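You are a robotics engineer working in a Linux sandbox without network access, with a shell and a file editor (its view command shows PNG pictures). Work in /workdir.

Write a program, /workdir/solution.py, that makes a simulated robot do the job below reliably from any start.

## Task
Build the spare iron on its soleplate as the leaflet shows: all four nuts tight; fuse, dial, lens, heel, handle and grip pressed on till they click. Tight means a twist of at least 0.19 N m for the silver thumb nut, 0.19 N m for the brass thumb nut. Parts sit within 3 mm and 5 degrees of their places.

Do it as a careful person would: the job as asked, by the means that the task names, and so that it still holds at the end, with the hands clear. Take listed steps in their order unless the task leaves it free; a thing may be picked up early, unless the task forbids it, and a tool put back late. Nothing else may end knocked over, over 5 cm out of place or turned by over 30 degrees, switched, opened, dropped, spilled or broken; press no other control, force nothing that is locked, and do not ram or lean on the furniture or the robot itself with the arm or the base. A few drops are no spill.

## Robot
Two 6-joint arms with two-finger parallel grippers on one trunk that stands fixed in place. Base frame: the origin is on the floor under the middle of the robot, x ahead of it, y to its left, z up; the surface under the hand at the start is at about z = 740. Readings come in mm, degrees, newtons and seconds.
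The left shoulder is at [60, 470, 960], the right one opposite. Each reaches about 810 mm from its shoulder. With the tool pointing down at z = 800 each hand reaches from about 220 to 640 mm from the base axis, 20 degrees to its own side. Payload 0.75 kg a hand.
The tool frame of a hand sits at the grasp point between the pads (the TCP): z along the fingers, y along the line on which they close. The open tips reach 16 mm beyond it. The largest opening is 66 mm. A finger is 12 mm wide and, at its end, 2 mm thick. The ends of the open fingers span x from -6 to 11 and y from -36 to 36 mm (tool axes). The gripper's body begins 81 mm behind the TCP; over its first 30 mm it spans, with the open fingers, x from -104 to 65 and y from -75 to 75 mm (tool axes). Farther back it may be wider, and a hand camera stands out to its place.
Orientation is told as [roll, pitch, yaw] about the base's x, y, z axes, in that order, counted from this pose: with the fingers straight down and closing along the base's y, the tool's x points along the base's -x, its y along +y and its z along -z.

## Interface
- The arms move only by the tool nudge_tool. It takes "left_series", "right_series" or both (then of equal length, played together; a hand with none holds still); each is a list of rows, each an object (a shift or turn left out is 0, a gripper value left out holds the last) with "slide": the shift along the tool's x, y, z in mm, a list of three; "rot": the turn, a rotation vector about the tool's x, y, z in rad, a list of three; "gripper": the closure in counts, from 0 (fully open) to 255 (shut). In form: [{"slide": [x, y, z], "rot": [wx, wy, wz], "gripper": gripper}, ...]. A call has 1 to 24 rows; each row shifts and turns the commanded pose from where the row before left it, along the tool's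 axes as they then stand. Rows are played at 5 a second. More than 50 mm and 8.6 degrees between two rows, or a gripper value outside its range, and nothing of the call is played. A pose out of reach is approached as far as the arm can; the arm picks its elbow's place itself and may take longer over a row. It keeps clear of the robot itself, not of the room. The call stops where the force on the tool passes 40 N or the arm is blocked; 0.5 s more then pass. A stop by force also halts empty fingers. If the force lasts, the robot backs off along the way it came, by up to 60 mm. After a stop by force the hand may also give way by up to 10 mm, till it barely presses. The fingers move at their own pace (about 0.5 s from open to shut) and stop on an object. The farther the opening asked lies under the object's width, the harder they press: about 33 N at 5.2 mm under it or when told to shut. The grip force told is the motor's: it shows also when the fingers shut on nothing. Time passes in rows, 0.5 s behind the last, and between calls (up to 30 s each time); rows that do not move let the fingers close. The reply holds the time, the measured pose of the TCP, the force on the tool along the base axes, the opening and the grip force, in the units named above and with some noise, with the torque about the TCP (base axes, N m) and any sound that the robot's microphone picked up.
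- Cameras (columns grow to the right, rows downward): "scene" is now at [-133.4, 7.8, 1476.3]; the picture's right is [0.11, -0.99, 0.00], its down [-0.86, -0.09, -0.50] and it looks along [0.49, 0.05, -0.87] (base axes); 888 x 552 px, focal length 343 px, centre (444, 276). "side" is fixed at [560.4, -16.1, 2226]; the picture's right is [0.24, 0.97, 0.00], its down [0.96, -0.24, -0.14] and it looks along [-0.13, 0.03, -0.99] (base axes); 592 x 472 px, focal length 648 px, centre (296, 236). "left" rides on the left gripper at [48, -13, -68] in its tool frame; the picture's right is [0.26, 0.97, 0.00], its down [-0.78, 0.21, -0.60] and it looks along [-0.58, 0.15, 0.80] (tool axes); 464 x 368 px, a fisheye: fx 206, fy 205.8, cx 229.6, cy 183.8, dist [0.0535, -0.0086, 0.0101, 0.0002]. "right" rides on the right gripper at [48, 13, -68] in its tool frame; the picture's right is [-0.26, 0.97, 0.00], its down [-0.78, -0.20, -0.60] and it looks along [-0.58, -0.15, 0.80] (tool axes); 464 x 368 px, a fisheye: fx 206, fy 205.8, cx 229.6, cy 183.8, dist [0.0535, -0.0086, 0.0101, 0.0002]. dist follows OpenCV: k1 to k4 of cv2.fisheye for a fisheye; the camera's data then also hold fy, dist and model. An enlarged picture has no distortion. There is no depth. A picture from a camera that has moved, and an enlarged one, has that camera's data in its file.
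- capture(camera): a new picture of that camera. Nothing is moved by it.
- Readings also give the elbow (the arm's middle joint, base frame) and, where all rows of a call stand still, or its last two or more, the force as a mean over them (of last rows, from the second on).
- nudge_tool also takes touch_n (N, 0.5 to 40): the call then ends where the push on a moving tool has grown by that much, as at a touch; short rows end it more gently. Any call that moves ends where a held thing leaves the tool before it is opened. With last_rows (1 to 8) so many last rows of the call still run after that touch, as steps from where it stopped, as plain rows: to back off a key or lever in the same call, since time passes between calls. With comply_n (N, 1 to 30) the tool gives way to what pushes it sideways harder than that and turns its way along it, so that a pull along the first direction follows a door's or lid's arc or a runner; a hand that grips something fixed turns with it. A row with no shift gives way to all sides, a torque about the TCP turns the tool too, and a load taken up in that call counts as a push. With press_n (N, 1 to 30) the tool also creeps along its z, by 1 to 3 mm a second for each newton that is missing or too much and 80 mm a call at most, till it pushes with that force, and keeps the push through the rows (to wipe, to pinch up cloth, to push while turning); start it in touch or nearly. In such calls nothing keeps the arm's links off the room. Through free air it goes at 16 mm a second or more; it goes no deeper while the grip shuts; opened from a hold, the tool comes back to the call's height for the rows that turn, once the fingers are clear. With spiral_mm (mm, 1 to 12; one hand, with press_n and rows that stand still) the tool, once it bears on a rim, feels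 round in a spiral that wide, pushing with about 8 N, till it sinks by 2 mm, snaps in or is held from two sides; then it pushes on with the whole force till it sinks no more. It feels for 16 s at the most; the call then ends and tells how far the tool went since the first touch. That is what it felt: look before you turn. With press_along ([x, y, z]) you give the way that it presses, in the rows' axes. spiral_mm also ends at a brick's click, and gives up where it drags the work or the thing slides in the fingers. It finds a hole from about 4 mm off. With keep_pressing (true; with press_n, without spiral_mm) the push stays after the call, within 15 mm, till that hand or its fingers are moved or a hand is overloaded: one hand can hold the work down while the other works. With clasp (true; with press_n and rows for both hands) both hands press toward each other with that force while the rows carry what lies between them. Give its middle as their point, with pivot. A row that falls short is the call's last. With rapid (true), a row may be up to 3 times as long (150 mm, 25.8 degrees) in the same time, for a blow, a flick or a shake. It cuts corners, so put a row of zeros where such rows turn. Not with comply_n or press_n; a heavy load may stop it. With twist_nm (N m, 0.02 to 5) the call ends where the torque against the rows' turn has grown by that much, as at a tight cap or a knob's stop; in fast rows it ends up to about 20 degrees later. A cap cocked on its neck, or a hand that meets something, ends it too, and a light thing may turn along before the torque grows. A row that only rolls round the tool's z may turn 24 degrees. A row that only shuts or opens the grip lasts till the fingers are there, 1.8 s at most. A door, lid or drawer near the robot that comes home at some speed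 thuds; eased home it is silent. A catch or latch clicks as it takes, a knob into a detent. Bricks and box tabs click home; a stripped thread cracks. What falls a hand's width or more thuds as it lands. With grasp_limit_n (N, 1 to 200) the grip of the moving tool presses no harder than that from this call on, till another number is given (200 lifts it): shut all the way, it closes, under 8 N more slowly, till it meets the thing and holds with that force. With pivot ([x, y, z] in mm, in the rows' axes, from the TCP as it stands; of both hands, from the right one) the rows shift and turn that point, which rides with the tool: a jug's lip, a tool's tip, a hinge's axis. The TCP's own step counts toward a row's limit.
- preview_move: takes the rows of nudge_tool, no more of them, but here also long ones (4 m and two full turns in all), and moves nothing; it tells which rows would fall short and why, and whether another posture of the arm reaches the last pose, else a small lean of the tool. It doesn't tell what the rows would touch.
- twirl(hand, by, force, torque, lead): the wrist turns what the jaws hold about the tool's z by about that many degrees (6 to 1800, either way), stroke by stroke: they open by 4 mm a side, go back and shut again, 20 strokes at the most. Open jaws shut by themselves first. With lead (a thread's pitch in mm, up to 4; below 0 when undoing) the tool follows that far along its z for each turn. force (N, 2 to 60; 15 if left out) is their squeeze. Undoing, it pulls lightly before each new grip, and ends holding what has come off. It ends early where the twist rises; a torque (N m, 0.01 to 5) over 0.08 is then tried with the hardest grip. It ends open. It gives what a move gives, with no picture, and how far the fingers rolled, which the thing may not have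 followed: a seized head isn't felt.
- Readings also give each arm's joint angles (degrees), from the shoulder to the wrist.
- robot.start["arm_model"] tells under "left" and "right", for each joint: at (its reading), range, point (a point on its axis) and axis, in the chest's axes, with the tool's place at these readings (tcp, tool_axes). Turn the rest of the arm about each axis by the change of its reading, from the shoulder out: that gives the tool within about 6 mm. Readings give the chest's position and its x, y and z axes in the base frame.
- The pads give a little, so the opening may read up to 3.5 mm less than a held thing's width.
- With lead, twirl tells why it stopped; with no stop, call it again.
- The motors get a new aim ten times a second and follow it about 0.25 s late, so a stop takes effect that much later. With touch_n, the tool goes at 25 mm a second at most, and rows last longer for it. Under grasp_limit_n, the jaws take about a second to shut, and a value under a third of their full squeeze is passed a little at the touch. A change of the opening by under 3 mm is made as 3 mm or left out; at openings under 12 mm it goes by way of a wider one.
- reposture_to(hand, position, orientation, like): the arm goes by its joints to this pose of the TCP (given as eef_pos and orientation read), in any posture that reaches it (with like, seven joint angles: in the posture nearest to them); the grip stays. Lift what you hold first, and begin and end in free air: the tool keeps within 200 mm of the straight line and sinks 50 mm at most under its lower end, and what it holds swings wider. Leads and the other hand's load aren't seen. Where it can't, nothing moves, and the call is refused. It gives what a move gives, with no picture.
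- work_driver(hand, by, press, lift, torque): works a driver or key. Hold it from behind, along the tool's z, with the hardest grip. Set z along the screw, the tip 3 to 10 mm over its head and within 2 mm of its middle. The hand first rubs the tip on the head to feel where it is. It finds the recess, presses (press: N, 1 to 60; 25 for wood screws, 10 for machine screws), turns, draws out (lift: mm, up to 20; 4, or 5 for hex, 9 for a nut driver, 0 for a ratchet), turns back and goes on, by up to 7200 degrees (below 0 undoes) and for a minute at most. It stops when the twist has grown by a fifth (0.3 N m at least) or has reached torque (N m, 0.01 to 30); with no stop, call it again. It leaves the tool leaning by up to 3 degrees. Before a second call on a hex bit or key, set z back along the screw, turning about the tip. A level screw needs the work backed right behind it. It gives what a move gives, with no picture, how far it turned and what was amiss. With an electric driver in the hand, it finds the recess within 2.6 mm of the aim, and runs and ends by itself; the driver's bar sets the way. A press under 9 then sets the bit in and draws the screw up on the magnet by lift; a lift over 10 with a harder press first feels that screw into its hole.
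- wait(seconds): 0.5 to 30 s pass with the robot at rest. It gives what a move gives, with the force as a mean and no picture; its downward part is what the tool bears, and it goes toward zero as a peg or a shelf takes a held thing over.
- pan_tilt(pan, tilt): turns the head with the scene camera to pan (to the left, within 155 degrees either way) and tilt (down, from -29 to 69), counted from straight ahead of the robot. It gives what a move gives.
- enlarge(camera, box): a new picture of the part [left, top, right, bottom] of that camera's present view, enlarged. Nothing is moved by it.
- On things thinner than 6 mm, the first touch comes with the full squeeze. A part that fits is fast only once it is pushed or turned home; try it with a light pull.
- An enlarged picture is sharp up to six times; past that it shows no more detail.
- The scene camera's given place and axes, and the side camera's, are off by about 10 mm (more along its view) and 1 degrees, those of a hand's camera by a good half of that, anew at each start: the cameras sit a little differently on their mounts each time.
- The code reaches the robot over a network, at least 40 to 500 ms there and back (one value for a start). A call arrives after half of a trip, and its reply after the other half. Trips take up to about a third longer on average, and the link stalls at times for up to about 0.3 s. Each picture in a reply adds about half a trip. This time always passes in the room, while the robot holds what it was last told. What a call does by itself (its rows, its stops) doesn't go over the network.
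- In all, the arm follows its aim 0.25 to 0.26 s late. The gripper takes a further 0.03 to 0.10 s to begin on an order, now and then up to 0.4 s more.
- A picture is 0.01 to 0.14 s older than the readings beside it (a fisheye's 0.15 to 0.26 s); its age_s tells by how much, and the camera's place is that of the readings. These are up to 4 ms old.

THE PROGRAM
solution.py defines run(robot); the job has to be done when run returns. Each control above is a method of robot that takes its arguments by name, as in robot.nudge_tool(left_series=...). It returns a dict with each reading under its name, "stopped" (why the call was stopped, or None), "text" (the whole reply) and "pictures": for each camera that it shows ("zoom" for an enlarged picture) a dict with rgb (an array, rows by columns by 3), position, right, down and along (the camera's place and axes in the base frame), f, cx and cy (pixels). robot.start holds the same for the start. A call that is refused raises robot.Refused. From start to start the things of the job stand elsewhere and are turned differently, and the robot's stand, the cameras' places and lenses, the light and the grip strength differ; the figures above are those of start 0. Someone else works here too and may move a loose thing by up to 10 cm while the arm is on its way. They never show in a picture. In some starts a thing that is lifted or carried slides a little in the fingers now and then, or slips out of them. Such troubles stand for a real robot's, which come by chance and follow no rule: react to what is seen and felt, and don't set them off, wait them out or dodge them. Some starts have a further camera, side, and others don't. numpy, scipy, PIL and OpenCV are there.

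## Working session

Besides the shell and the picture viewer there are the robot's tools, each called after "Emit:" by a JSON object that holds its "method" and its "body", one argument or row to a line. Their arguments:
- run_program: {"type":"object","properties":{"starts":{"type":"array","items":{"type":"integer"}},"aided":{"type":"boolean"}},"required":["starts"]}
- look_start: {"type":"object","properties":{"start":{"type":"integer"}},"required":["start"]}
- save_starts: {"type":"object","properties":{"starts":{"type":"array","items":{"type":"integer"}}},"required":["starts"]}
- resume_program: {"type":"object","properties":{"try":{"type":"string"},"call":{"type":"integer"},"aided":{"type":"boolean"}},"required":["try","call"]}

Start 0 reads:
clock: 0.0
left_eef_pos: [338.7, 103.6, 1009.8]
left_orientation: [0.6, 0.4, 0.0]
left_force: [-0.3, 0.2, 0.2]
left_torque: [0.01, 0.03, -0.02]
left_width: 65.9
left_finger_force: 0.1
left_joint angles: [52.8, 21.0, 0.0, 70.7, 0.0, 89.0, 52.7]
left_elbow: [158.8, 339.9, 1219.0]
right_eef_pos: [321.8, -147.3, 1052.8]
right_orientation: [-0.5, 0.4, 0.1]
right_force: [-0.5, -0.3, 0.5]
right_torque: [0.0, 0.0, -0.05]
right_width: 65.9
right_finger_force: 0.1
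right_joint angles: [50.9, 11.5, 0.0, 76.6, 0.0, 92.6, 50.8]
right_elbow: [133.9, -378.0, 1242.2]
chest position: [-0.1, -0.1, 960.0]
chest axes: [[1.0, 0.0, 0.0], [0.0, 1.0, 0.0], [0.0, 0.0, 1.0]]
head pan, tilt: [6.1, 60.2]
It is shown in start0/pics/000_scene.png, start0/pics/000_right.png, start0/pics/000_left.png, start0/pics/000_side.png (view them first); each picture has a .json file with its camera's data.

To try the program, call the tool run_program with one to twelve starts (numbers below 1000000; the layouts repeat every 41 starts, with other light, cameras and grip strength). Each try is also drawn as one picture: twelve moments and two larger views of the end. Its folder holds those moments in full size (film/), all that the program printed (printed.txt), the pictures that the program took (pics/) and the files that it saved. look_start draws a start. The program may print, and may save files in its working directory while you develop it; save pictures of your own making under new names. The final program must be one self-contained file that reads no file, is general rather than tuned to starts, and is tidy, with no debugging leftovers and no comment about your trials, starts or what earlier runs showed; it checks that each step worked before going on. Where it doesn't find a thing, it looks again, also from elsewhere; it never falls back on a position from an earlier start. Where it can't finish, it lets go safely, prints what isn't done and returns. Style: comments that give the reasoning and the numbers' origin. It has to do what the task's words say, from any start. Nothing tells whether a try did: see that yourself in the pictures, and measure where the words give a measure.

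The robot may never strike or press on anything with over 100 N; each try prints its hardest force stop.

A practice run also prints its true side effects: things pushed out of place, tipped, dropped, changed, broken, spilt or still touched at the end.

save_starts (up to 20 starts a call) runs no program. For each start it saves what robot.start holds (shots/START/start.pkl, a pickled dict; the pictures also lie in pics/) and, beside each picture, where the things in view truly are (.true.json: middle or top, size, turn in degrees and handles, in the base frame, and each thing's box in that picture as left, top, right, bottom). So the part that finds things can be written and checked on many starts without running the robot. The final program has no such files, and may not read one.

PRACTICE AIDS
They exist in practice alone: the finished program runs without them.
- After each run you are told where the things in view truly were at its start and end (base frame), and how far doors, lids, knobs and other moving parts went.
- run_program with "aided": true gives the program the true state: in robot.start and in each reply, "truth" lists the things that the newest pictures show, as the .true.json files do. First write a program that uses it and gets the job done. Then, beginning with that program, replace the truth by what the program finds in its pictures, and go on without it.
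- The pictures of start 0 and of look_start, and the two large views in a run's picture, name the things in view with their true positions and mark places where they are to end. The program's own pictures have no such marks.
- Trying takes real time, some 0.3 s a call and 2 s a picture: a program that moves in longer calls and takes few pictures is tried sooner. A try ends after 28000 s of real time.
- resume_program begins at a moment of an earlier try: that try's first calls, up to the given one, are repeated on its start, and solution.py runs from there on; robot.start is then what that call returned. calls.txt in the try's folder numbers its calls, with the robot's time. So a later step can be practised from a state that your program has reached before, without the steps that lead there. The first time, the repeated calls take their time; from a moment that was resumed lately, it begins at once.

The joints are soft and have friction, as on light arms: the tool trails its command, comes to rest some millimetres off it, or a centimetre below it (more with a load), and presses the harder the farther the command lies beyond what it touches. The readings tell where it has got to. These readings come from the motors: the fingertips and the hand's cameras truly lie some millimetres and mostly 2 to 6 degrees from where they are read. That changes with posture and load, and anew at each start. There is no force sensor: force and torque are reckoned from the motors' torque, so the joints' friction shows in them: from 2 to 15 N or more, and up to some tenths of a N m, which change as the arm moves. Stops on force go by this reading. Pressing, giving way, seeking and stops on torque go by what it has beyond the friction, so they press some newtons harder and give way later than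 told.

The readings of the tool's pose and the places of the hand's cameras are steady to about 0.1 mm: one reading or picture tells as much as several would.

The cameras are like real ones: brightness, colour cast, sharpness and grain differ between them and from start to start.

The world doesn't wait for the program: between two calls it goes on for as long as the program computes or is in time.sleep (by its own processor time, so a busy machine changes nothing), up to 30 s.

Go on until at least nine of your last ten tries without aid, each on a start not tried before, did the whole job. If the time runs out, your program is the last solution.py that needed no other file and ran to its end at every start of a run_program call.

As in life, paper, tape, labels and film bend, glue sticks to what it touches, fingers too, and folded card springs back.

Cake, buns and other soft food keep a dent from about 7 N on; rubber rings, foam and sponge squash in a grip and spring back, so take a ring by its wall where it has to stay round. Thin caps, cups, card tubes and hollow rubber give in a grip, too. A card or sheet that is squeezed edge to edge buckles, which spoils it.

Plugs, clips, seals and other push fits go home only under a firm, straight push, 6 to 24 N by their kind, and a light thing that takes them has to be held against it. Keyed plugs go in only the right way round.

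```bash
cd /workdir; ls -laR . | head -100; nproc; free -g; python3 -V; pip list 2>/dev/null
```

```text
.:
total 16
drwxr-xr-x  4 agent agent 4096 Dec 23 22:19 .
drwxr-xr-x 22 root  root  4096 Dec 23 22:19 ..
drwxr-xr-x  2 agent agent 4096 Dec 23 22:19 pics
drwxr-xr-x  3 agent agent 4096 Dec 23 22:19 start0

./pics:
total 8
drwxr-xr-x 2 agent agent 4096 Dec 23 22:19 .
drwxr-xr-x 4 agent agent 4096 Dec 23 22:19 ..

./start0:
total 12
drwxr-xr-x 3 agent agent 4096 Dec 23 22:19 .
drwxr-xr-x 4 agent agent 4096 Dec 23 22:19 ..
drwxr-xr-x 2 agent agent 4096 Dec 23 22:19 pics

./start0/pics:
total 1508
drwxr-xr-x 2 agent agent   4096 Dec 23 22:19 .
drwxr-xr-x 3 agent agent   4096 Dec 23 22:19 ..
-rw-r--r-- 1 agent agent    271 Jan  1  1970 000_left.json
-rw-r--r-- 1 agent agent 257240 Jan  1  1970 000_left.png
-rw-r--r-- 1 agent agent    273 Jan  1  1970 000_right.json
-rw-r--r-- 1 agent agent 262099 Jan  1  1970 000_right.png
-rw-r--r-- 1 agent agent    195 Jan  1  1970 000_scene.json
-rw-r--r-- 1 agent agent 572908 Jan  1  1970 000_scene.png
-rw-r--r-- 1 agent agent    192 Jan  1  1970 000_side.json
-rw-r--r-- 1 agent agent 423343 Jan  1  1970 000_side.png
2
               total        used        free      shared  buff/cache   available
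Mem:               3           0           3           0           0           3
Swap:              0           0           0
Python 3.13.15
```

View /workdir/start0/pics/000_scene.png

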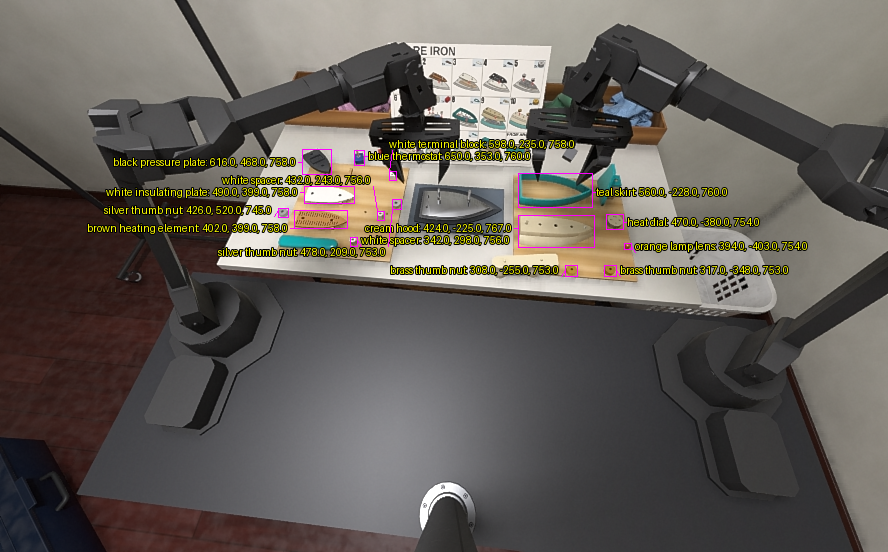

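View /workdir/start0/pics/000_right.png

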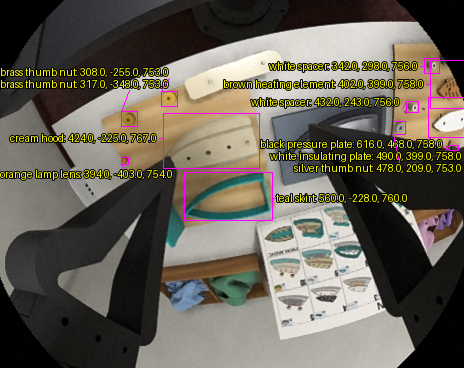

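View /workdir/start0/pics/000_left.png

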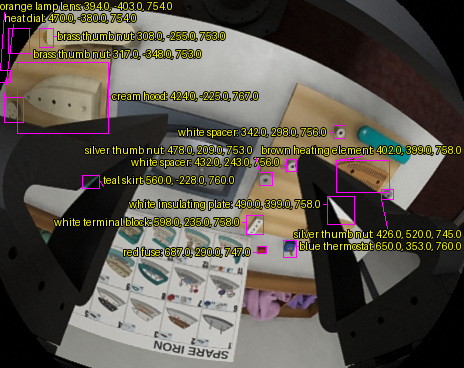

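View /workdir/start0/pics/000_side.png

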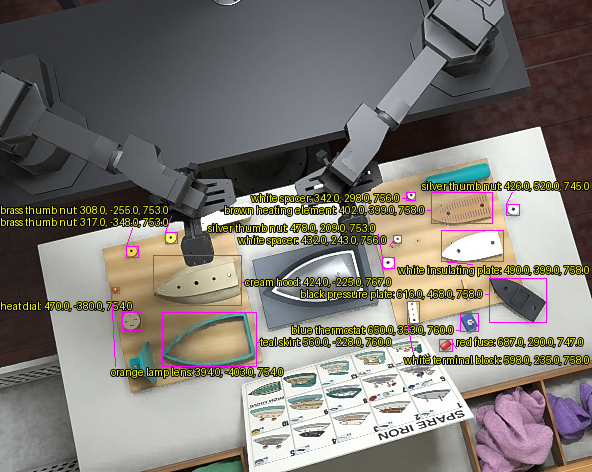

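Emit:
{"method": "save_starts", "body": {
  "starts": [0,1,2,3,4,5,6,7,8,9,10,11,12,13,14,15,16,17,18,19]
}}

```text
shots/0: start.pkl, pics/000_scene.true.json, pics/000_right.true.json, pics/000_left.true.json, pics/000_side.true.json
shots/1: start.pkl, pics/000_scene.true.json, pics/000_right.true.json, pics/000_left.true.json, pics/000_side.true.json
shots/2: start.pkl, pics/000_scene.true.json, pics/000_right.true.json, pics/000_left.true.json, pics/000_side.true.json
shots/3: start.pkl, pics/000_scene.true.json, pics/000_right.true.json, pics/000_left.true.json, pics/000_side.true.json
shots/4: start.pkl, pics/000_scene.true.json, pics/000_right.true.json, pics/000_left.true.json, pics/000_side.true.json
shots/5: start.pkl, pics/000_scene.true.json, pics/000_right.true.json, pics/000_left.true.json, pics/000_side.true.json
shots/6: start.pkl, pics/000_scene.true.json, pics/000_right.true.json, pics/000_left.true.json, pics/000_side.true.json
shots/7: start.pkl, pics/000_scene.true.json, pics/000_right.true.json, pics/000_left.true.json, pics/000_side.true.json
shots/8: start.pkl, pics/000_scene.true.json, pics/000_right.true.json, pics/000_left.true.json, pics/000_side.true.json
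shots/9: start.pkl, pics/000_scene.true.json, pics/000_right.true.json, pics/000_left.true.json, pics/000_side.true.json
shots/10: start.pkl, pics/000_scene.true.json, pics/000_right.true.json, pics/000_left.true.json, pics/000_side.true.json
shots/11: start.pkl, pics/000_scene.true.json, pics/000_right.true.json, pics/000_left.true.json, pics/000_side.true.json
shots/12: start.pkl, pics/000_scene.true.json, pics/000_right.true.json, pics/000_left.true.json, pics/000_side.true.json
shots/13: start.pkl, pics/000_scene.true.json, pics/000_right.true.json, pics/000_left.true.json, pics/000_side.true.json
shots/14: start.pkl, pics/000_scene.true.json, pics/000_right.true.json, pics/000_left.true.json, pics/000_side.true.json
shots/15: start.pkl, pics/000_scene.true.json, pics/000_right.true.json, pics/000_left.true.json, pics/000_side.true.json
shots/16: start.pkl, pics/000_scene.true.json, pics/000_right.true.json, pics/000_left.true.json, pics/000_side.true.json
shots/17: start.pkl, pics/000_scene.true.json, pics/000_right.true.json, pics/000_left.true.json, pics/000_side.true.json
shots/18: start.pkl, pics/000_scene.true.json, pics/000_right.true.json, pics/000_left.true.json, pics/000_side.true.json
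shots/19: start.pkl, pics/000_scene.true.json, pics/000_right.true.json, pics/000_left.true.json, pics/000_side.true.json
```

```bash
cd /workdir; ls shots/0 shots/0/pics; cat shots/0/pics/000_scene.true.json; echo; cat shots/0/pics/000_side.true.json; python3 -c "
import pickle
d=pickle.load(open('shots/0/start.pkl','rb'))
for k,v in d.items():
    if k=='pictures':
        for c,p in v.items(): print(c,{a:(b.shape if hasattr(b,'shape') and b.size>20 else b) for a,b in p.items()})
    else: print(k,':',v)
"
```

```text
shots/0:
pics
start.pkl

shots/0/pics:
000_left.json
000_left.png
000_left.true.json
000_right.json
000_right.png
000_right.true.json
000_scene.json
000_scene.png
000_scene.true.json
000_side.json
000_side.png
000_side.true.json
{"time_s": 0.0, "things": [{"name": "brown heating element", "centre": [402.0, 399.0, 758.0], "size": [137.0, 56.0, 4.0], "yaw": -90.0, "tilt": 0, "foot_top_z": [756.0, 760.0], "box": [294, 210, 347, 228]}, {"name": "white insulating plate", "centre": [490.0, 399.0, 758.0], "size": [137.0, 56.0, 4.0], "yaw": -90.0, "tilt": 0, "foot_top_z": [756.0, 760.0], "box": [304, 186, 354, 203]}, {"name": "black pressure plate", "centre": [616.0, 468.0, 758.0], "size": [137.0, 56.0, 14.0], "yaw": -137.0, "tilt": 9, "foot_top_z": [740.0, 777.0], "box": [302, 149, 331, 174]}, {"name": "white spacer", "centre": [342.0, 298.0, 756.0], "size": [16.0, 16.0, 17.0], "yaw": -132.0, "tilt": 0, "foot_top_z": [748.0, 765.0], "box": [350, 237, 357, 246]}, {"name": "white spacer", "centre": [432.0, 243.0, 756.0], "size": [16.0, 16.0, 17.0], "yaw": 146.0, "tilt": 0, "foot_top_z": [748.0, 765.0], "box": [377, 211, 384, 220]}, {"name": "blue thermostat", "centre": [650.0, 353.0, 760.0], "size": [26.0, 32.0, 41.0], "yaw": 104.0, "tilt": 0, "foot_top_z": [740.0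, 781.0], "box": [354, 150, 364, 165]}, {"name": "white terminal block", "centre": [598.0, 235.0, 758.0], "size": [18.0, 48.0, 20.0], "yaw": -96.0, "tilt": 0, "foot_top_z": [748.0, 768.0], "box": [389, 171, 396, 180]}, {"name": "teal skirt", "centre": [560.0, -228.0, 760.0], "size": [204.0, 106.0, 25.0], "yaw": -90.0, "tilt": 0, "foot_top_z": [748.0, 773.0], "box": [518, 173, 592, 207]}, {"name": "cream hood", "centre": [424.0, -225.0, 767.0], "size": [196.0, 99.0, 38.0], "yaw": -90.0, "tilt": 0, "foot_top_z": [748.0, 786.0], "box": [518, 215, 594, 247]}, {"name": "silver thumb nut", "centre": [426.0, 520.0, 745.0], "size": [25.0, 25.0, 11.0], "yaw": -102.0, "tilt": 0, "foot_top_z": [740.0, 751.0], "box": [278, 208, 288, 217]}, {"name": "silver thumb nut", "centre": [478.0, 209.0, 753.0], "size": [25.0, 25.0, 11.0], "yaw": 37.0, "tilt": 0, "foot_top_z": [748.0, 759.0], "box": [392, 199, 401, 209]}, {"name": "red fuse", "centre": [687.0, 290.0, 747.0], "size": [14.0, 24.0, 14.0], "yaw": 23.0, "tilt": 0, "foot_top_z": [740.0, 754.0]}, {"name": "brass thumb nut", "centre": [317.0, -348.0, 753.0], "size": [25.0, 25.0, 11.0], "yaw": 31.0, "tilt": 0, "foot_top_z": [748.0, 759.0], "box": [604, 265, 616, 276]}, {"name": "brass thumb nut", "centre": [308.0, -255.0, 753.0], "size": [25.0, 25.0, 11.0], "yaw": -27.0, "tilt": 0, "foot_top_z": [748.0, 759.0], "box": [565, 265, 577, 276]}, {"name": "heat dial", "centre": [470.0, -380.0, 754.0], "size": [40.0, 40.0, 12.0], "yaw": -90.0, "tilt": 0, "foot_top_z": [748.0, 760.0], "box": [606, 214, 623, 229]}, {"name": "orange lamp lens", "centre": [394.0, -403.0, 754.0], "size": [14.0, 14.0, 13.0], "yaw": -134.0, "tilt": 0, "foot_top_z": [748.0, 761.0], "box": [624, 243, 631, 249]}]}
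{"time_s": 0.0, "things": [{"name": "brown heating element", "centre": [402.0, 399.0, 758.0], "size": [137.0, 56.0, 4.0], "yaw": -90.0, "tilt": 0, "foot_top_z": [756.0, 760.0], "box": [431, 192, 492, 223]}, {"name": "white insulating plate", "centre": [490.0, 399.0, 758.0], "size": [137.0, 56.0, 4.0], "yaw": -90.0, "tilt": 0, "foot_top_z": [756.0, 760.0], "box": [441, 230, 503, 261]}, {"name": "black pressure plate", "centre": [616.0, 468.0, 758.0], "size": [137.0, 56.0, 14.0], "yaw": -137.0, "tilt": 9, "foot_top_z": [740.0, 777.0], "box": [489, 278, 546, 322]}, {"name": "white spacer", "centre": [342.0, 298.0, 756.0], "size": [16.0, 16.0, 17.0], "yaw": -132.0, "tilt": 0, "foot_top_z": [748.0, 765.0], "box": [406, 192, 415, 200]}, {"name": "white spacer", "centre": [432.0, 243.0, 756.0], "size": [16.0, 16.0, 17.0], "yaw": 146.0, "tilt": 0, "foot_top_z": [748.0, 765.0], "box": [393, 235, 401, 243]}, {"name": "blue thermostat", "centre": [650.0, 353.0, 760.0], "size": [26.0, 32.0, 41.0], "yaw": 104.0, "tilt": 0, "foot_top_z": [740.0, 781.0], "box": [460, 313, 478, 331]}, {"name": "white terminal block", "centre": [598.0, 235.0, 758.0], "size": [18.0, 48.0, 20.0], "yaw": -96.0, "tilt": 0, "foot_top_z": [748.0, 768.0], "box": [407, 301, 419, 323]}, {"name": "teal skirt", "centre": [560.0, -228.0, 760.0], "size": [204.0, 106.0, 25.0], "yaw": -90.0, "tilt": 0, "foot_top_z": [748.0, 773.0], "box": [162, 312, 256, 366]}, {"name": "cream hood", "centre": [424.0, -225.0, 767.0], "size": [196.0, 99.0, 38.0], "yaw": -90.0, "tilt": 0, "foot_top_z": [748.0, 786.0], "box": [153, 255, 241, 305]}, {"name": "silver thumb nut", "centre": [426.0, 520.0, 745.0], "size": [25.0, 25.0, 11.0], "yaw": -102.0, "tilt": 0, "foot_top_z": [740.0, 751.0], "box": [506, 204, 519, 215]}, {"name": "silver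 thumb nut", "centre": [478.0, 209.0, 753.0], "size": [25.0, 25.0, 11.0], "yaw": 37.0, "tilt": 0, "foot_top_z": [748.0, 759.0], "box": [382, 257, 394, 268]}, {"name": "red fuse", "centre": [687.0, 290.0, 747.0], "size": [14.0, 24.0, 14.0], "yaw": 23.0, "tilt": 0, "foot_top_z": [740.0, 754.0], "box": [439, 339, 452, 351]}, {"name": "brass thumb nut", "centre": [317.0, -348.0, 753.0], "size": [25.0, 25.0, 11.0], "yaw": 31.0, "tilt": 0, "foot_top_z": [748.0, 759.0], "box": [126, 246, 138, 257]}, {"name": "brass thumb nut", "centre": [308.0, -255.0, 753.0], "size": [25.0, 25.0, 11.0], "yaw": -27.0, "tilt": 0, "foot_top_z": [748.0, 759.0], "box": [165, 232, 177, 243]}, {"name": "heat dial", "centre": [470.0, -380.0, 754.0], "size": [40.0, 40.0, 12.0], "yaw": -90.0, "tilt": 0, "foot_top_z": [748.0, 760.0], "box": [122, 312, 141, 330]}, {"name": "orange lamp lens", "centre": [394.0, -403.0, 754.0], "size": [14.0, 14.0, 13.0], "yaw": -134.0, "tilt": 0, "foot_top_z": [748.0, 761.0], "box": [111, 287, 119, 293]}]}stopped : None
text : clock: 0.0
left_eef_pos: [338.7, 103.6, 1009.8]
left_orientation: [0.6, 0.4, 0.0]
left_force: [-0.3, 0.2, 0.2]
left_torque: [0.01, 0.03, -0.02]
left_width: 65.9
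left_finger_force: 0.1
left_joint angles: [52.8, 21.0, 0.0, 70.7, 0.0, 89.0, 52.7]
left_elbow: [158.8, 339.9, 1219.0]
right_eef_pos: [321.8, -147.3, 1052.8]
right_orientation: [-0.5, 0.4, 0.1]
right_force: [-0.5, -0.3, 0.5]
right_torque: [0.0, 0.0, -0.05]
right_width: 65.9
right_finger_force: 0.1
right_joint angles: [50.9, 11.5, 0.0, 76.6, 0.0, 92.6, 50.8]
right_elbow: [133.9, -378.0, 1242.2]
chest position: [-0.1, -0.1, 960.0]
chest axes: [[1.0, 0.0, 0.0], [0.0, 1.0, 0.0], [0.0, 0.0, 1.0]]
head pan, tilt: [6.1, 60.2]
clock : 0.0
left_eef_pos : [338.7, 103.6, 1009.8]
left_orientation : [0.6, 0.4, 0.0]
left_force : [-0.3, 0.2, 0.2]
left_torque : [0.01, 0.03, -0.02]
left_width : 65.9
left_finger_force : 0.1
left_joint angles : [52.8, 21.0, 0.0, 70.7, 0.0, 89.0, 52.7]
left_elbow : [158.8, 339.9, 1219.0]
right_eef_pos : [321.8, -147.3, 1052.8]
right_orientation : [-0.5, 0.4, 0.1]
right_force : [-0.5, -0.3, 0.5]
right_torque : [0.0, 0.0, -0.05]
right_width : 65.9
right_finger_force : 0.1
right_joint angles : [50.9, 11.5, 0.0, 76.6, 0.0, 92.6, 50.8]
right_elbow : [133.9, -378.0, 1242.2]
chest position : [-0.1, -0.1, 960.0]
chest axes : [[1.0, 0.0, 0.0], [0.0, 1.0, 0.0], [0.0, 0.0, 1.0]]
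head pan, tilt : [6.1, 60.2]
scene {'position': array([-133.4,    7.8, 1476.3]), 'right': array([ 0.1057, -0.9944,  0.    ]), 'down': array([-0.8625, -0.0917, -0.4977]), 'along': array([ 0.4949,  0.0526, -0.8674]), 'f': 342.7, 'cx': 444.0, 'cy': 276.0, 'age_s': 0.026, 'rgb': (552, 888, 3)}
right {'position': array([ 274.2, -134.3, 1122. ]), 'right': array([ 0.2535,  0.9673, -0.0118]), 'down': array([ 0.7799, -0.1972,  0.594 ]), 'along': array([ 0.5723, -0.1598, -0.8044]), 'f': 206.0, 'cx': 229.6, 'cy': 183.8, 'fy': 205.8, 'dist': array([ 0.0535, -0.0086,  0.0101,  0.0002]), 'model': 'fisheye', 'age_s': 0.19, 'rgb': (368, 464, 3)}
left {'position': array([ 291.6,   89.5, 1077.7]), 'right': array([-0.2562,  0.9665,  0.0107]), 'down': array([0.7796, 0.2001, 0.5935]), 'along': array([ 0.5714,  0.1604, -0.8048]), 'f': 206.0, 'cx': 229.6, 'cy': 183.8, 'fy': 205.8, 'dist': array([ 0.0535, -0.0086,  0.0101,  0.0002]), 'model': 'fisheye', 'age_s': 0.225, 'rgb': (368, 464, 3)}
side {'position': array([ 560.4,  -16.1, 2226. ]), 'right': array([0.2429, 0.97  , 0.    ]), 'down': array([ 0.961 , -0.2407, -0.1364]), 'along': array([-0.1323,  0.0331, -0.9906]), 'f': 648.4, 'cx': 296.0, 'cy': 236.0, 'age_s': 0.048, 'rgb': (472, 592, 3)}
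arm_model : {'left': {'at': [52.78, 21.03, 0.0, 70.72, -0.03, 89.01, 52.73], 'range': [[-175.0, 175.0], [-104.0, 70.0], [0.0, 0.0], [2.0, 178.0], [-175.0, 175.0], [-105.0, 126.0], [-175.0, 175.0]], 'point': [[60.0, 470.0, -48.0], [60.0, 470.0, 0.0], [60.0, 470.0, 0.0], [158.7, 340.0, 258.7], [279.6, 180.8, 252.6], [340.1, 101.2, 249.5], [339.3, 102.4, 144.8]], 'axis': [[0.0, 0.0, -1.0], [0.7963, 0.6048, 0.0], [0.0, 0.0, 0.0], [0.7963, 0.6048, 0.0], [-0.6046, 0.796, 0.0305], [0.7963, 0.6048, 0.0005], [0.0077, -0.0109, 0.9999]], 'slides': [False, False, False, False, False, False, False], 'tcp': [338.6, 103.4, 49.8], 'tool_axes': [[-1.0, 0.0001, 0.0069], [0.0002, 0.9999, 0.0109], [-0.0069, 0.0109, -0.9999]]}, 'right': {'at': [50.94, 11.47, 0.0, 76.57, 0.0, 92.64, 50.78], 'range': [[-175.0, 175.0], [-104.0, 70.0], [0.0, 0.0], [2.0, 178.0], [-175.0, 175.0], [-105.0, 126.0], [-175.0, 175.0]], 'point': [[60.0, -470.0, -48.1], [60.0, -470.0, 0.0], [60.0, -470.0, 0.0], [134.4, -378.4, 282.2], [260.3, -223.2, 289.0], [323.3, -145.6, 292.5], [322.5, -146.5, 187.7]], 'axis': [[0.0, 0.0, 1.0], [-0.7765, 0.6302, 0.0], [0.0, 0.0, 0.0], [-0.7765, 0.6302, 0.0], [0.6298, 0.776, 0.0343], [-0.7765, 0.6302, 0.0], [-0.0074, -0.0091, -0.9999]], 'slides': [False, False, False, False, False, False, False], 'tcp': [321.9, -147.4, 92.7], 'tool_axes': [[-1.0, -0.002, 0.0066], [-0.0021, 1.0, -0.0091], [-0.0066, -0.0091, -0.9999]]}}
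```

Emit:
{"method": "save_starts", "body": {
  "starts": [20,21,22,23,24,25,26,27,28,29,30,31,32,33,34,35,36,37,38,39]
}}

```text
shots/20: start.pkl, pics/000_scene.true.json, pics/000_right.true.json, pics/000_left.true.json, pics/000_side.true.json
shots/21: start.pkl, pics/000_scene.true.json, pics/000_right.true.json, pics/000_left.true.json, pics/000_side.true.json
shots/22: start.pkl, pics/000_scene.true.json, pics/000_right.true.json, pics/000_left.true.json, pics/000_side.true.json
shots/23: start.pkl, pics/000_scene.true.json, pics/000_right.true.json, pics/000_left.true.json, pics/000_side.true.json
shots/24: start.pkl, pics/000_scene.true.json, pics/000_right.true.json, pics/000_left.true.json, pics/000_side.true.json
shots/25: start.pkl, pics/000_scene.true.json, pics/000_right.true.json, pics/000_left.true.json, pics/000_side.true.json
shots/26: start.pkl, pics/000_scene.true.json, pics/000_right.true.json, pics/000_left.true.json, pics/000_side.true.json
shots/27: start.pkl, pics/000_scene.true.json, pics/000_right.true.json, pics/000_left.true.json, pics/000_side.true.json
shots/28: start.pkl, pics/000_scene.true.json, pics/000_right.true.json, pics/000_left.true.json, pics/000_side.true.json
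shots/29: start.pkl, pics/000_scene.true.json, pics/000_right.true.json, pics/000_left.true.json, pics/000_side.true.json
shots/30: start.pkl, pics/000_scene.true.json, pics/000_right.true.json, pics/000_left.true.json, pics/000_side.true.json
shots/31: start.pkl, pics/000_scene.true.json, pics/000_right.true.json, pics/000_left.true.json, pics/000_side.true.json
shots/32: start.pkl, pics/000_scene.true.json, pics/000_right.true.json, pics/000_left.true.json, pics/000_side.true.json
shots/33: start.pkl, pics/000_scene.true.json, pics/000_right.true.json, pics/000_left.true.json, pics/000_side.true.json
shots/34: start.pkl, pics/000_scene.true.json, pics/000_right.true.json, pics/000_left.true.json, pics/000_side.true.json
shots/35: start.pkl, pics/000_scene.true.json, pics/000_right.true.json, pics/000_left.true.json, pics/000_side.true.json
shots/36: start.pkl, pics/000_scene.true.json, pics/000_right.true.json, pics/000_left.true.json, pics/000_side.true.json
shots/37: start.pkl, pics/000_scene.true.json, pics/000_right.true.json, pics/000_left.true.json, pics/000_side.true.json
shots/38: start.pkl, pics/000_scene.true.json, pics/000_right.true.json, pics/000_left.true.json, pics/000_side.true.json
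shots/39: start.pkl, pics/000_scene.true.json, pics/000_right.true.json, pics/000_left.true.json, pics/000_side.true.json
```

```bash
cd /workdir; python3 -c "
from PIL import Image
ims=[Image.open(f'shots/{i}/pics/000_scene.png').crop((150,20,750,320)) for i in range(0,12)]
W=Image.new('RGB',(1800,1200))
for k,im in enumerate(ims): W.paste(im,((k%3)*600,(k//3)*300))
W.save('pics/m0.png')
import os
print([i for i in range(40) if os.path.exists(f'shots/{i}/pics/000_side.png')])
"
```

```text
[0, 1, 2, 3, 4, 5, 6, 7, 8, 9, 10, 11, 12, 13, 14, 15, 16, 17, 18, 19, 20, 21, 22, 23, 24, 25, 26, 27, 28, 29, 30, 31, 32, 33, 34, 35, 36, 37, 38, 39]
```

View /workdir/pics/m0.png

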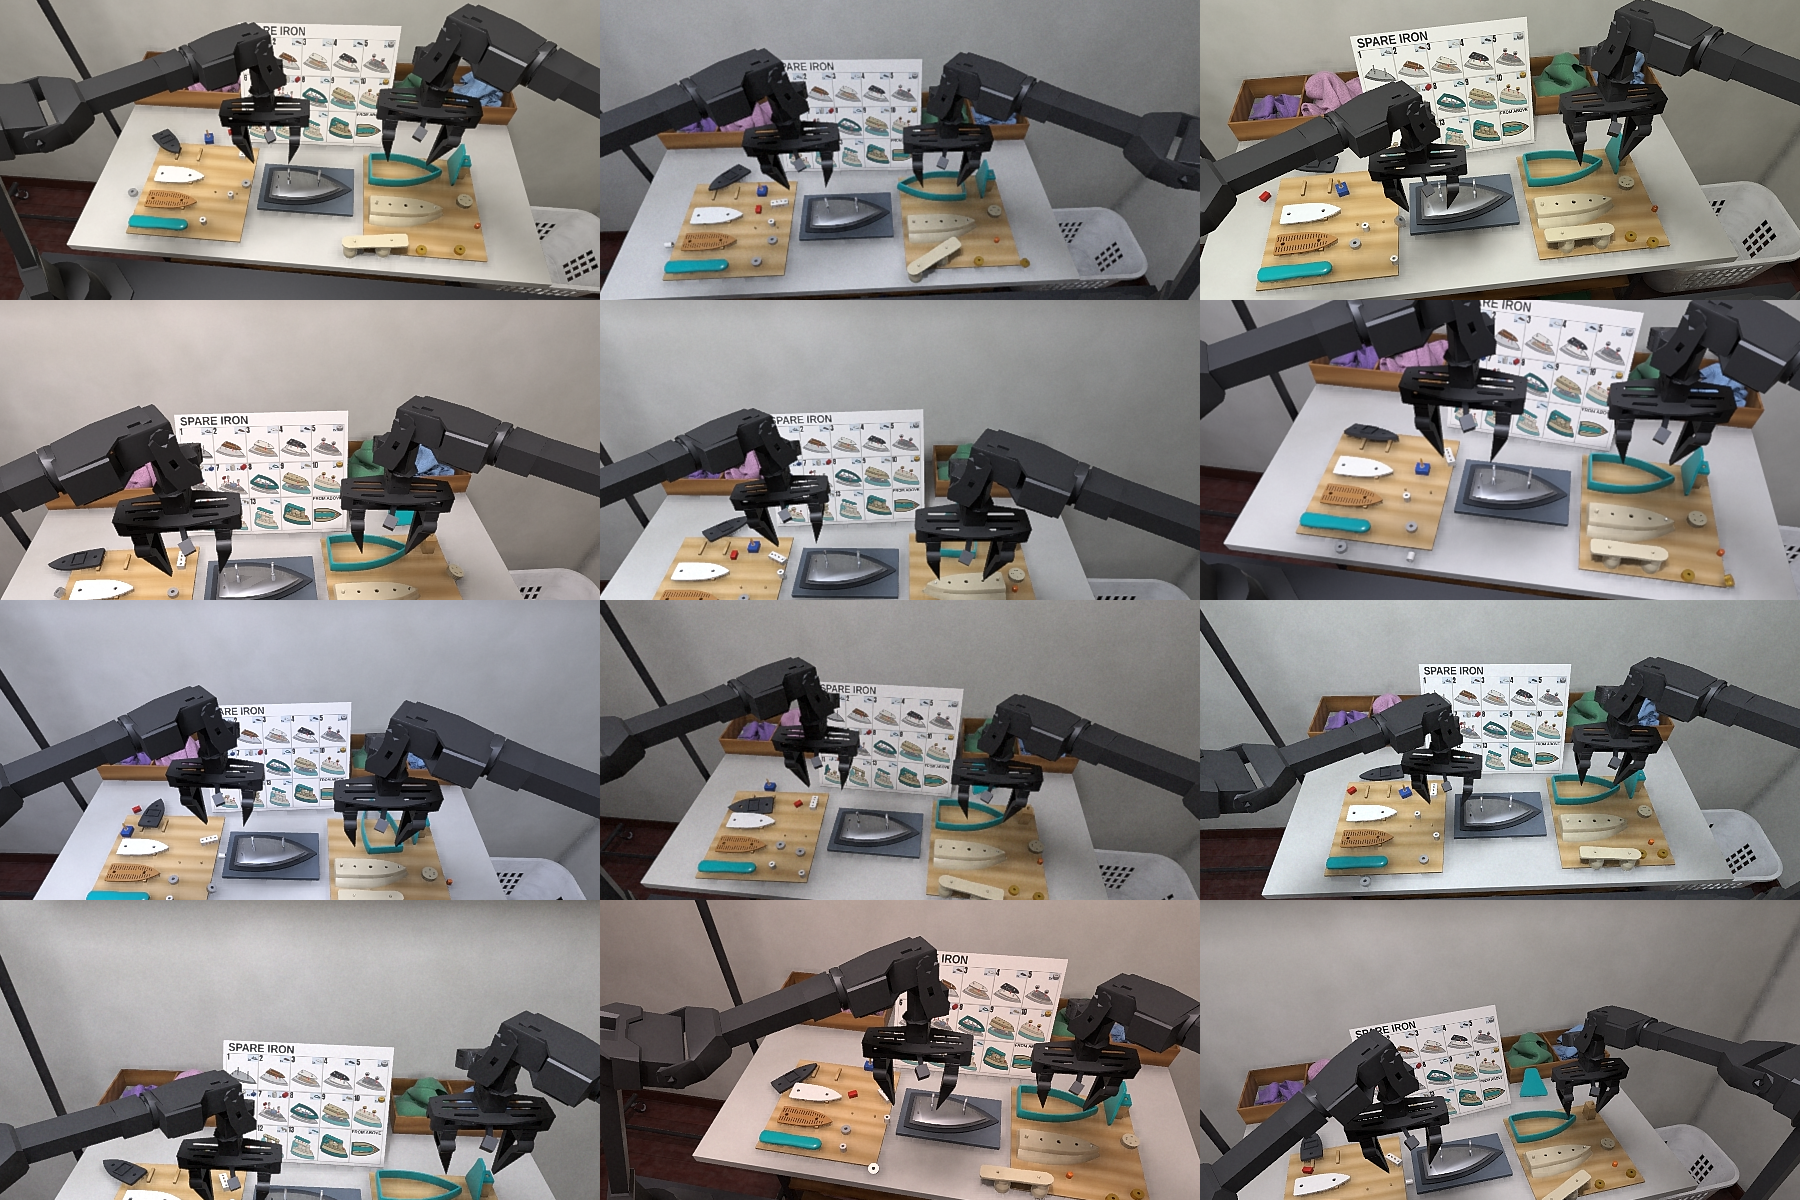

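Emit:
{"method": "look_start", "body": {
  "start": 1
}}

```text
clock: 0.0
left_eef_pos: [327.2, 137.4, 1040.4]
left_orientation: [0.5, 0.4, 0.0]
left_force: [0.2, 0.0, -0.5]
left_torque: [-0.02, 0.02, -0.01]
left_width: 66.0
left_finger_force: 0.1
left_joint angles: [51.2, 13.7, 0.0, 75.8, 0.0, 91.2, 51.2]
left_elbow: [141.0, 369.0, 1237.0]
right_eef_pos: [332.8, -121.0, 1024.2]
right_orientation: [-0.5, 0.3, 0.0]
right_force: [-0.4, -0.1, -0.3]
right_torque: [-0.03, -0.01, -0.02]
right_width: 66.0
right_finger_force: 0.0
right_joint angles: [52.0, 17.1, 0.0, 73.8, -0.1, 89.6, 52.0]
right_elbow: [149.0, -356.0, 1229.1]
chest position: [0.1, 0.2, 960.1]
chest axes: [[1.0, 0.0, 0.0], [0.0, 1.0, 0.0], [0.0, 0.0, 1.0]]
head pan, tilt: [-2.7, 56.8]
pictures: runs/003_start1/pics/000_scene.png, runs/003_start1/pics/000_right.png, runs/003_start1/pics/000_left.png, runs/003_start1/pics/000_side.png
```

```bash
cd /workdir; cat > solution.py <<'EOF'
import numpy as np, pickle
from PIL import Image
def run(robot):
    print(robot.start.keys())
    print(dir(robot))
    r=robot.nudge_tool(left_series=[{"slide":[10,40,-5]}]*7,right_series=[{"slide":[10,-40,-5]}]*7)
    print(r['text']); print(r.keys(), r['pictures'].keys())
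    r=robot.pan_tilt(pan=0,tilt=42)
    print(r['text'], r['pictures'].keys())
    r=robot.capture(camera='scene')
    p=r['pictures']['scene']
    def proj(X):
        d=np.array(X)-p['position']
        z=d@p['along']
        return np.array([p['cx']+p['f']*(d@p['right'])/z,p['cy']+p['f']*(d@p['down'])/z])
    c=proj([780,-10,850]); print(c)
    for (dx,dy,w,h) in [(0,0,100,70),(-40,-20,45,30),(40,-20,45,30),(-40,25,45,30),(40,25,45,30)]:
        r=robot.enlarge(camera='scene',box=[int(c[0]+dx-w),int(c[1]+dy-h),int(c[0]+dx+w),int(c[1]+dy+h)])
        print(r['text'],{k:(v.shape if k=='rgb' else v) for k,v in r['pictures']['zoom'].items()})
    for X in ([480,0,760],[450,350,760],[450,-300,760]):
        c=proj(X)
        w,h=(100,70) if X[1] else (60,40)
        r=robot.enlarge(camera='scene',box=[int(c[0]-w),int(c[1]-h),int(c[0]+w),int(c[1]+h)])
    print(robot.start.get('truth'))
    r=robot.capture(camera='scene')
    for t in r.get('truth'): print(t)
EOF
```

```text
(no output)
```

Emit:
{"method": "run_program", "body": {
  "starts": [0],
  "aided": true
}}

```text
start 0: the program ran to its end; ended at 4 s after 12 calls; force stops 0; side effects: none; picture: runs/004_start0/film.png
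truly, at the start (base frame, mm): brown heating element middle [402.0, 399.0, 758.0], turned -90.0 degrees; white insulating plate middle [490.0, 399.0, 758.0], turned -90.0 degrees; black pressure plate middle [616.0, 468.0, 758.0], turned -137.0 degrees; white spacer middle [342.0, 298.0, 756.0], turned -132.0 degrees; white spacer middle [432.0, 243.0, 756.0], turned 146.0 degrees; blue thermostat middle [650.0, 353.0, 760.0], turned 104.0 degrees; white terminal block middle [598.0, 235.0, 758.0], turned -96.0 degrees; teal skirt middle [560.0, -228.0, 760.0], turned -90.0 degrees; cream hood middle [424.0, -225.0, 767.0], turned -90.0 degrees; silver thumb nut middle [426.0, 520.0, 745.0], turned -102.0 degrees; silver thumb nut middle [478.0, 209.0, 753.0], turned 37.0 degrees; red fuse middle [687.0, 290.0, 747.0], turned 23.0 degrees; brass thumb nut middle [317.0, -348.0, 753.0], turned 31.0 degrees; brass thumb nut middle [308.0, -255.0, 753.0], turned -27.0 degrees; heat dial middle [470.0, -380.0, 754.0], turned -90.0 degrees; orange lamp lens middle [394.0, -403.0, 754.0], turned -134.0 degrees
truly, at the end (base frame, mm): brown heating element middle [402.0, 399.0, 758.0], turned -90.0 degrees; white insulating plate middle [490.0, 399.0, 758.0], turned -90.0 degrees; black pressure plate middle [616.0, 468.0, 758.0], turned -137.0 degrees; white spacer middle [342.0, 298.0, 756.0], turned -132.0 degrees; white spacer middle [432.0, 243.0, 756.0], turned 146.0 degrees; blue thermostat middle [650.0, 353.0, 760.0], turned 104.0 degrees; white terminal block middle [598.0, 235.0, 758.0], turned -96.0 degrees; teal skirt middle [560.0, -228.0, 760.0], turned -90.0 degrees; cream hood middle [424.0, -225.0, 767.0], turned -90.0 degrees; silver thumb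 nut middle [426.0, 520.0, 745.0], turned -102.0 degrees; silver thumb nut middle [478.0, 209.0, 753.0], turned 37.0 degrees; red fuse middle [687.0, 290.0, 747.0], turned 23.0 degrees; brass thumb nut middle [317.0, -348.0, 753.0], turned 31.0 degrees; brass thumb nut middle [308.0, -255.0, 753.0], turned -27.0 degrees; heat dial middle [470.0, -380.0, 754.0], turned -90.0 degrees; orange lamp lens middle [394.0, -403.0, 754.0], turned -134.0 degrees
ilt': 0, 'foot_top_z': [748.0, 760.0]}, {'name': 'orange lamp lens', 'centre': [394.0, -403.0, 754.0], 'size': [14.0, 14.0, 13.0], 'yaw': -134.0, 'tilt': 0, 'foot_top_z': [748.0, 761.0]}]
{'name': 'brown heating element', 'centre': [402.0, 399.0, 758.0], 'size': [137.0, 56.0, 4.0], 'yaw': -90.0, 'tilt': 0, 'foot_top_z': [756.0, 760.0]}
{'name': 'white insulating plate', 'centre': [490.0, 399.0, 758.0], 'size': [137.0, 56.0, 4.0], 'yaw': -90.0, 'tilt': 0, 'foot_top_z': [756.0, 760.0]}
{'name': 'black pressure plate', 'centre': [616.0, 468.0, 758.0], 'size': [137.0, 56.0, 14.0], 'yaw': -137.0, 'tilt': 9, 'foot_top_z': [740.0, 777.0]}
{'name': 'white spacer', 'centre': [342.0, 298.0, 756.0], 'size': [16.0, 16.0, 17.0], 'yaw': -132.0, 'tilt': 0, 'foot_top_z': [748.0, 765.0]}
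{'name': 'white spacer', 'centre': [432.0, 243.0, 756.0], 'size': [16.0, 16.0, 17.0], 'yaw': 146.0, 'tilt': 0, 'foot_top_z': [748.0, 765.0]}
{'name': 'blue thermostat', 'centre': [650.0, 353.0, 760.0], 'size': [26.0, 32.0, 41.0], 'yaw': 104.0, 'tilt': 0, 'foot_top_z': [740.0, 781.0]}
{'name': 'white terminal block', 'centre': [598.0, 235.0, 758.0], 'size': [18.0, 48.0, 20.0], 'yaw': -96.0, 'tilt': 0, 'foot_top_z': [748.0, 768.0]}
{'name': 'teal skirt', 'centre': [560.0, -228.0, 760.0], 'size': [204.0, 106.0, 25.0], 'yaw': -90.0, 'tilt': 0, 'foot_top_z': [748.0, 773.0]}
{'name': 'cream hood', 'centre': [424.0, -225.0, 767.0], 'size': [196.0, 99.0, 38.0], 'yaw': -90.0, 'tilt': 0, 'foot_top_z': [748.0, 786.0]}
{'name': 'silver thumb nut', 'centre': [426.0, 520.0, 745.0], 'size': [25.0, 25.0, 11.0], 'yaw': -102.0, 'tilt': 0, 'foot_top_z': [740.0, 751.0]}
{'name': 'silver thumb nut', 'centre': [478.0, 209.0, 753.0], 'size': [25.0, 25.0, 11.0], 'yaw': 37.0, 'tilt': 0, 'foot_top_z': [748.0, 759.0]}
{'name': 'red fuse', 'centre': [687.0, 290.0, 747.0], 'size': [14.0, 24.0, 14.0], 'yaw': 23.0, 'tilt': 0, 'foot_top_z': [740.0, 754.0]}
{'name': 'brass thumb nut', 'centre': [317.0, -348.0, 753.0], 'size': [25.0, 25.0, 11.0], 'yaw': 31.0, 'tilt': 0, 'foot_top_z': [748.0, 759.0]}
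{'name': 'brass thumb nut', 'centre': [308.0, -255.0, 753.0], 'size': [25.0, 25.0, 11.0], 'yaw': -27.0, 'tilt': 0, 'foot_top_z': [748.0, 759.0]}
{'name': 'heat dial', 'centre': [470.0, -380.0, 754.0], 'size': [40.0, 40.0, 12.0], 'yaw': -90.0, 'tilt': 0, 'foot_top_z': [748.0, 760.0]}
{'name': 'orange lamp lens', 'centre': [394.0, -403.0, 754.0], 'size': [14.0, 14.0, 13.0], 'yaw': -134.0, 'tilt': 0, 'foot_top_z': [748.0, 761.0]}
```

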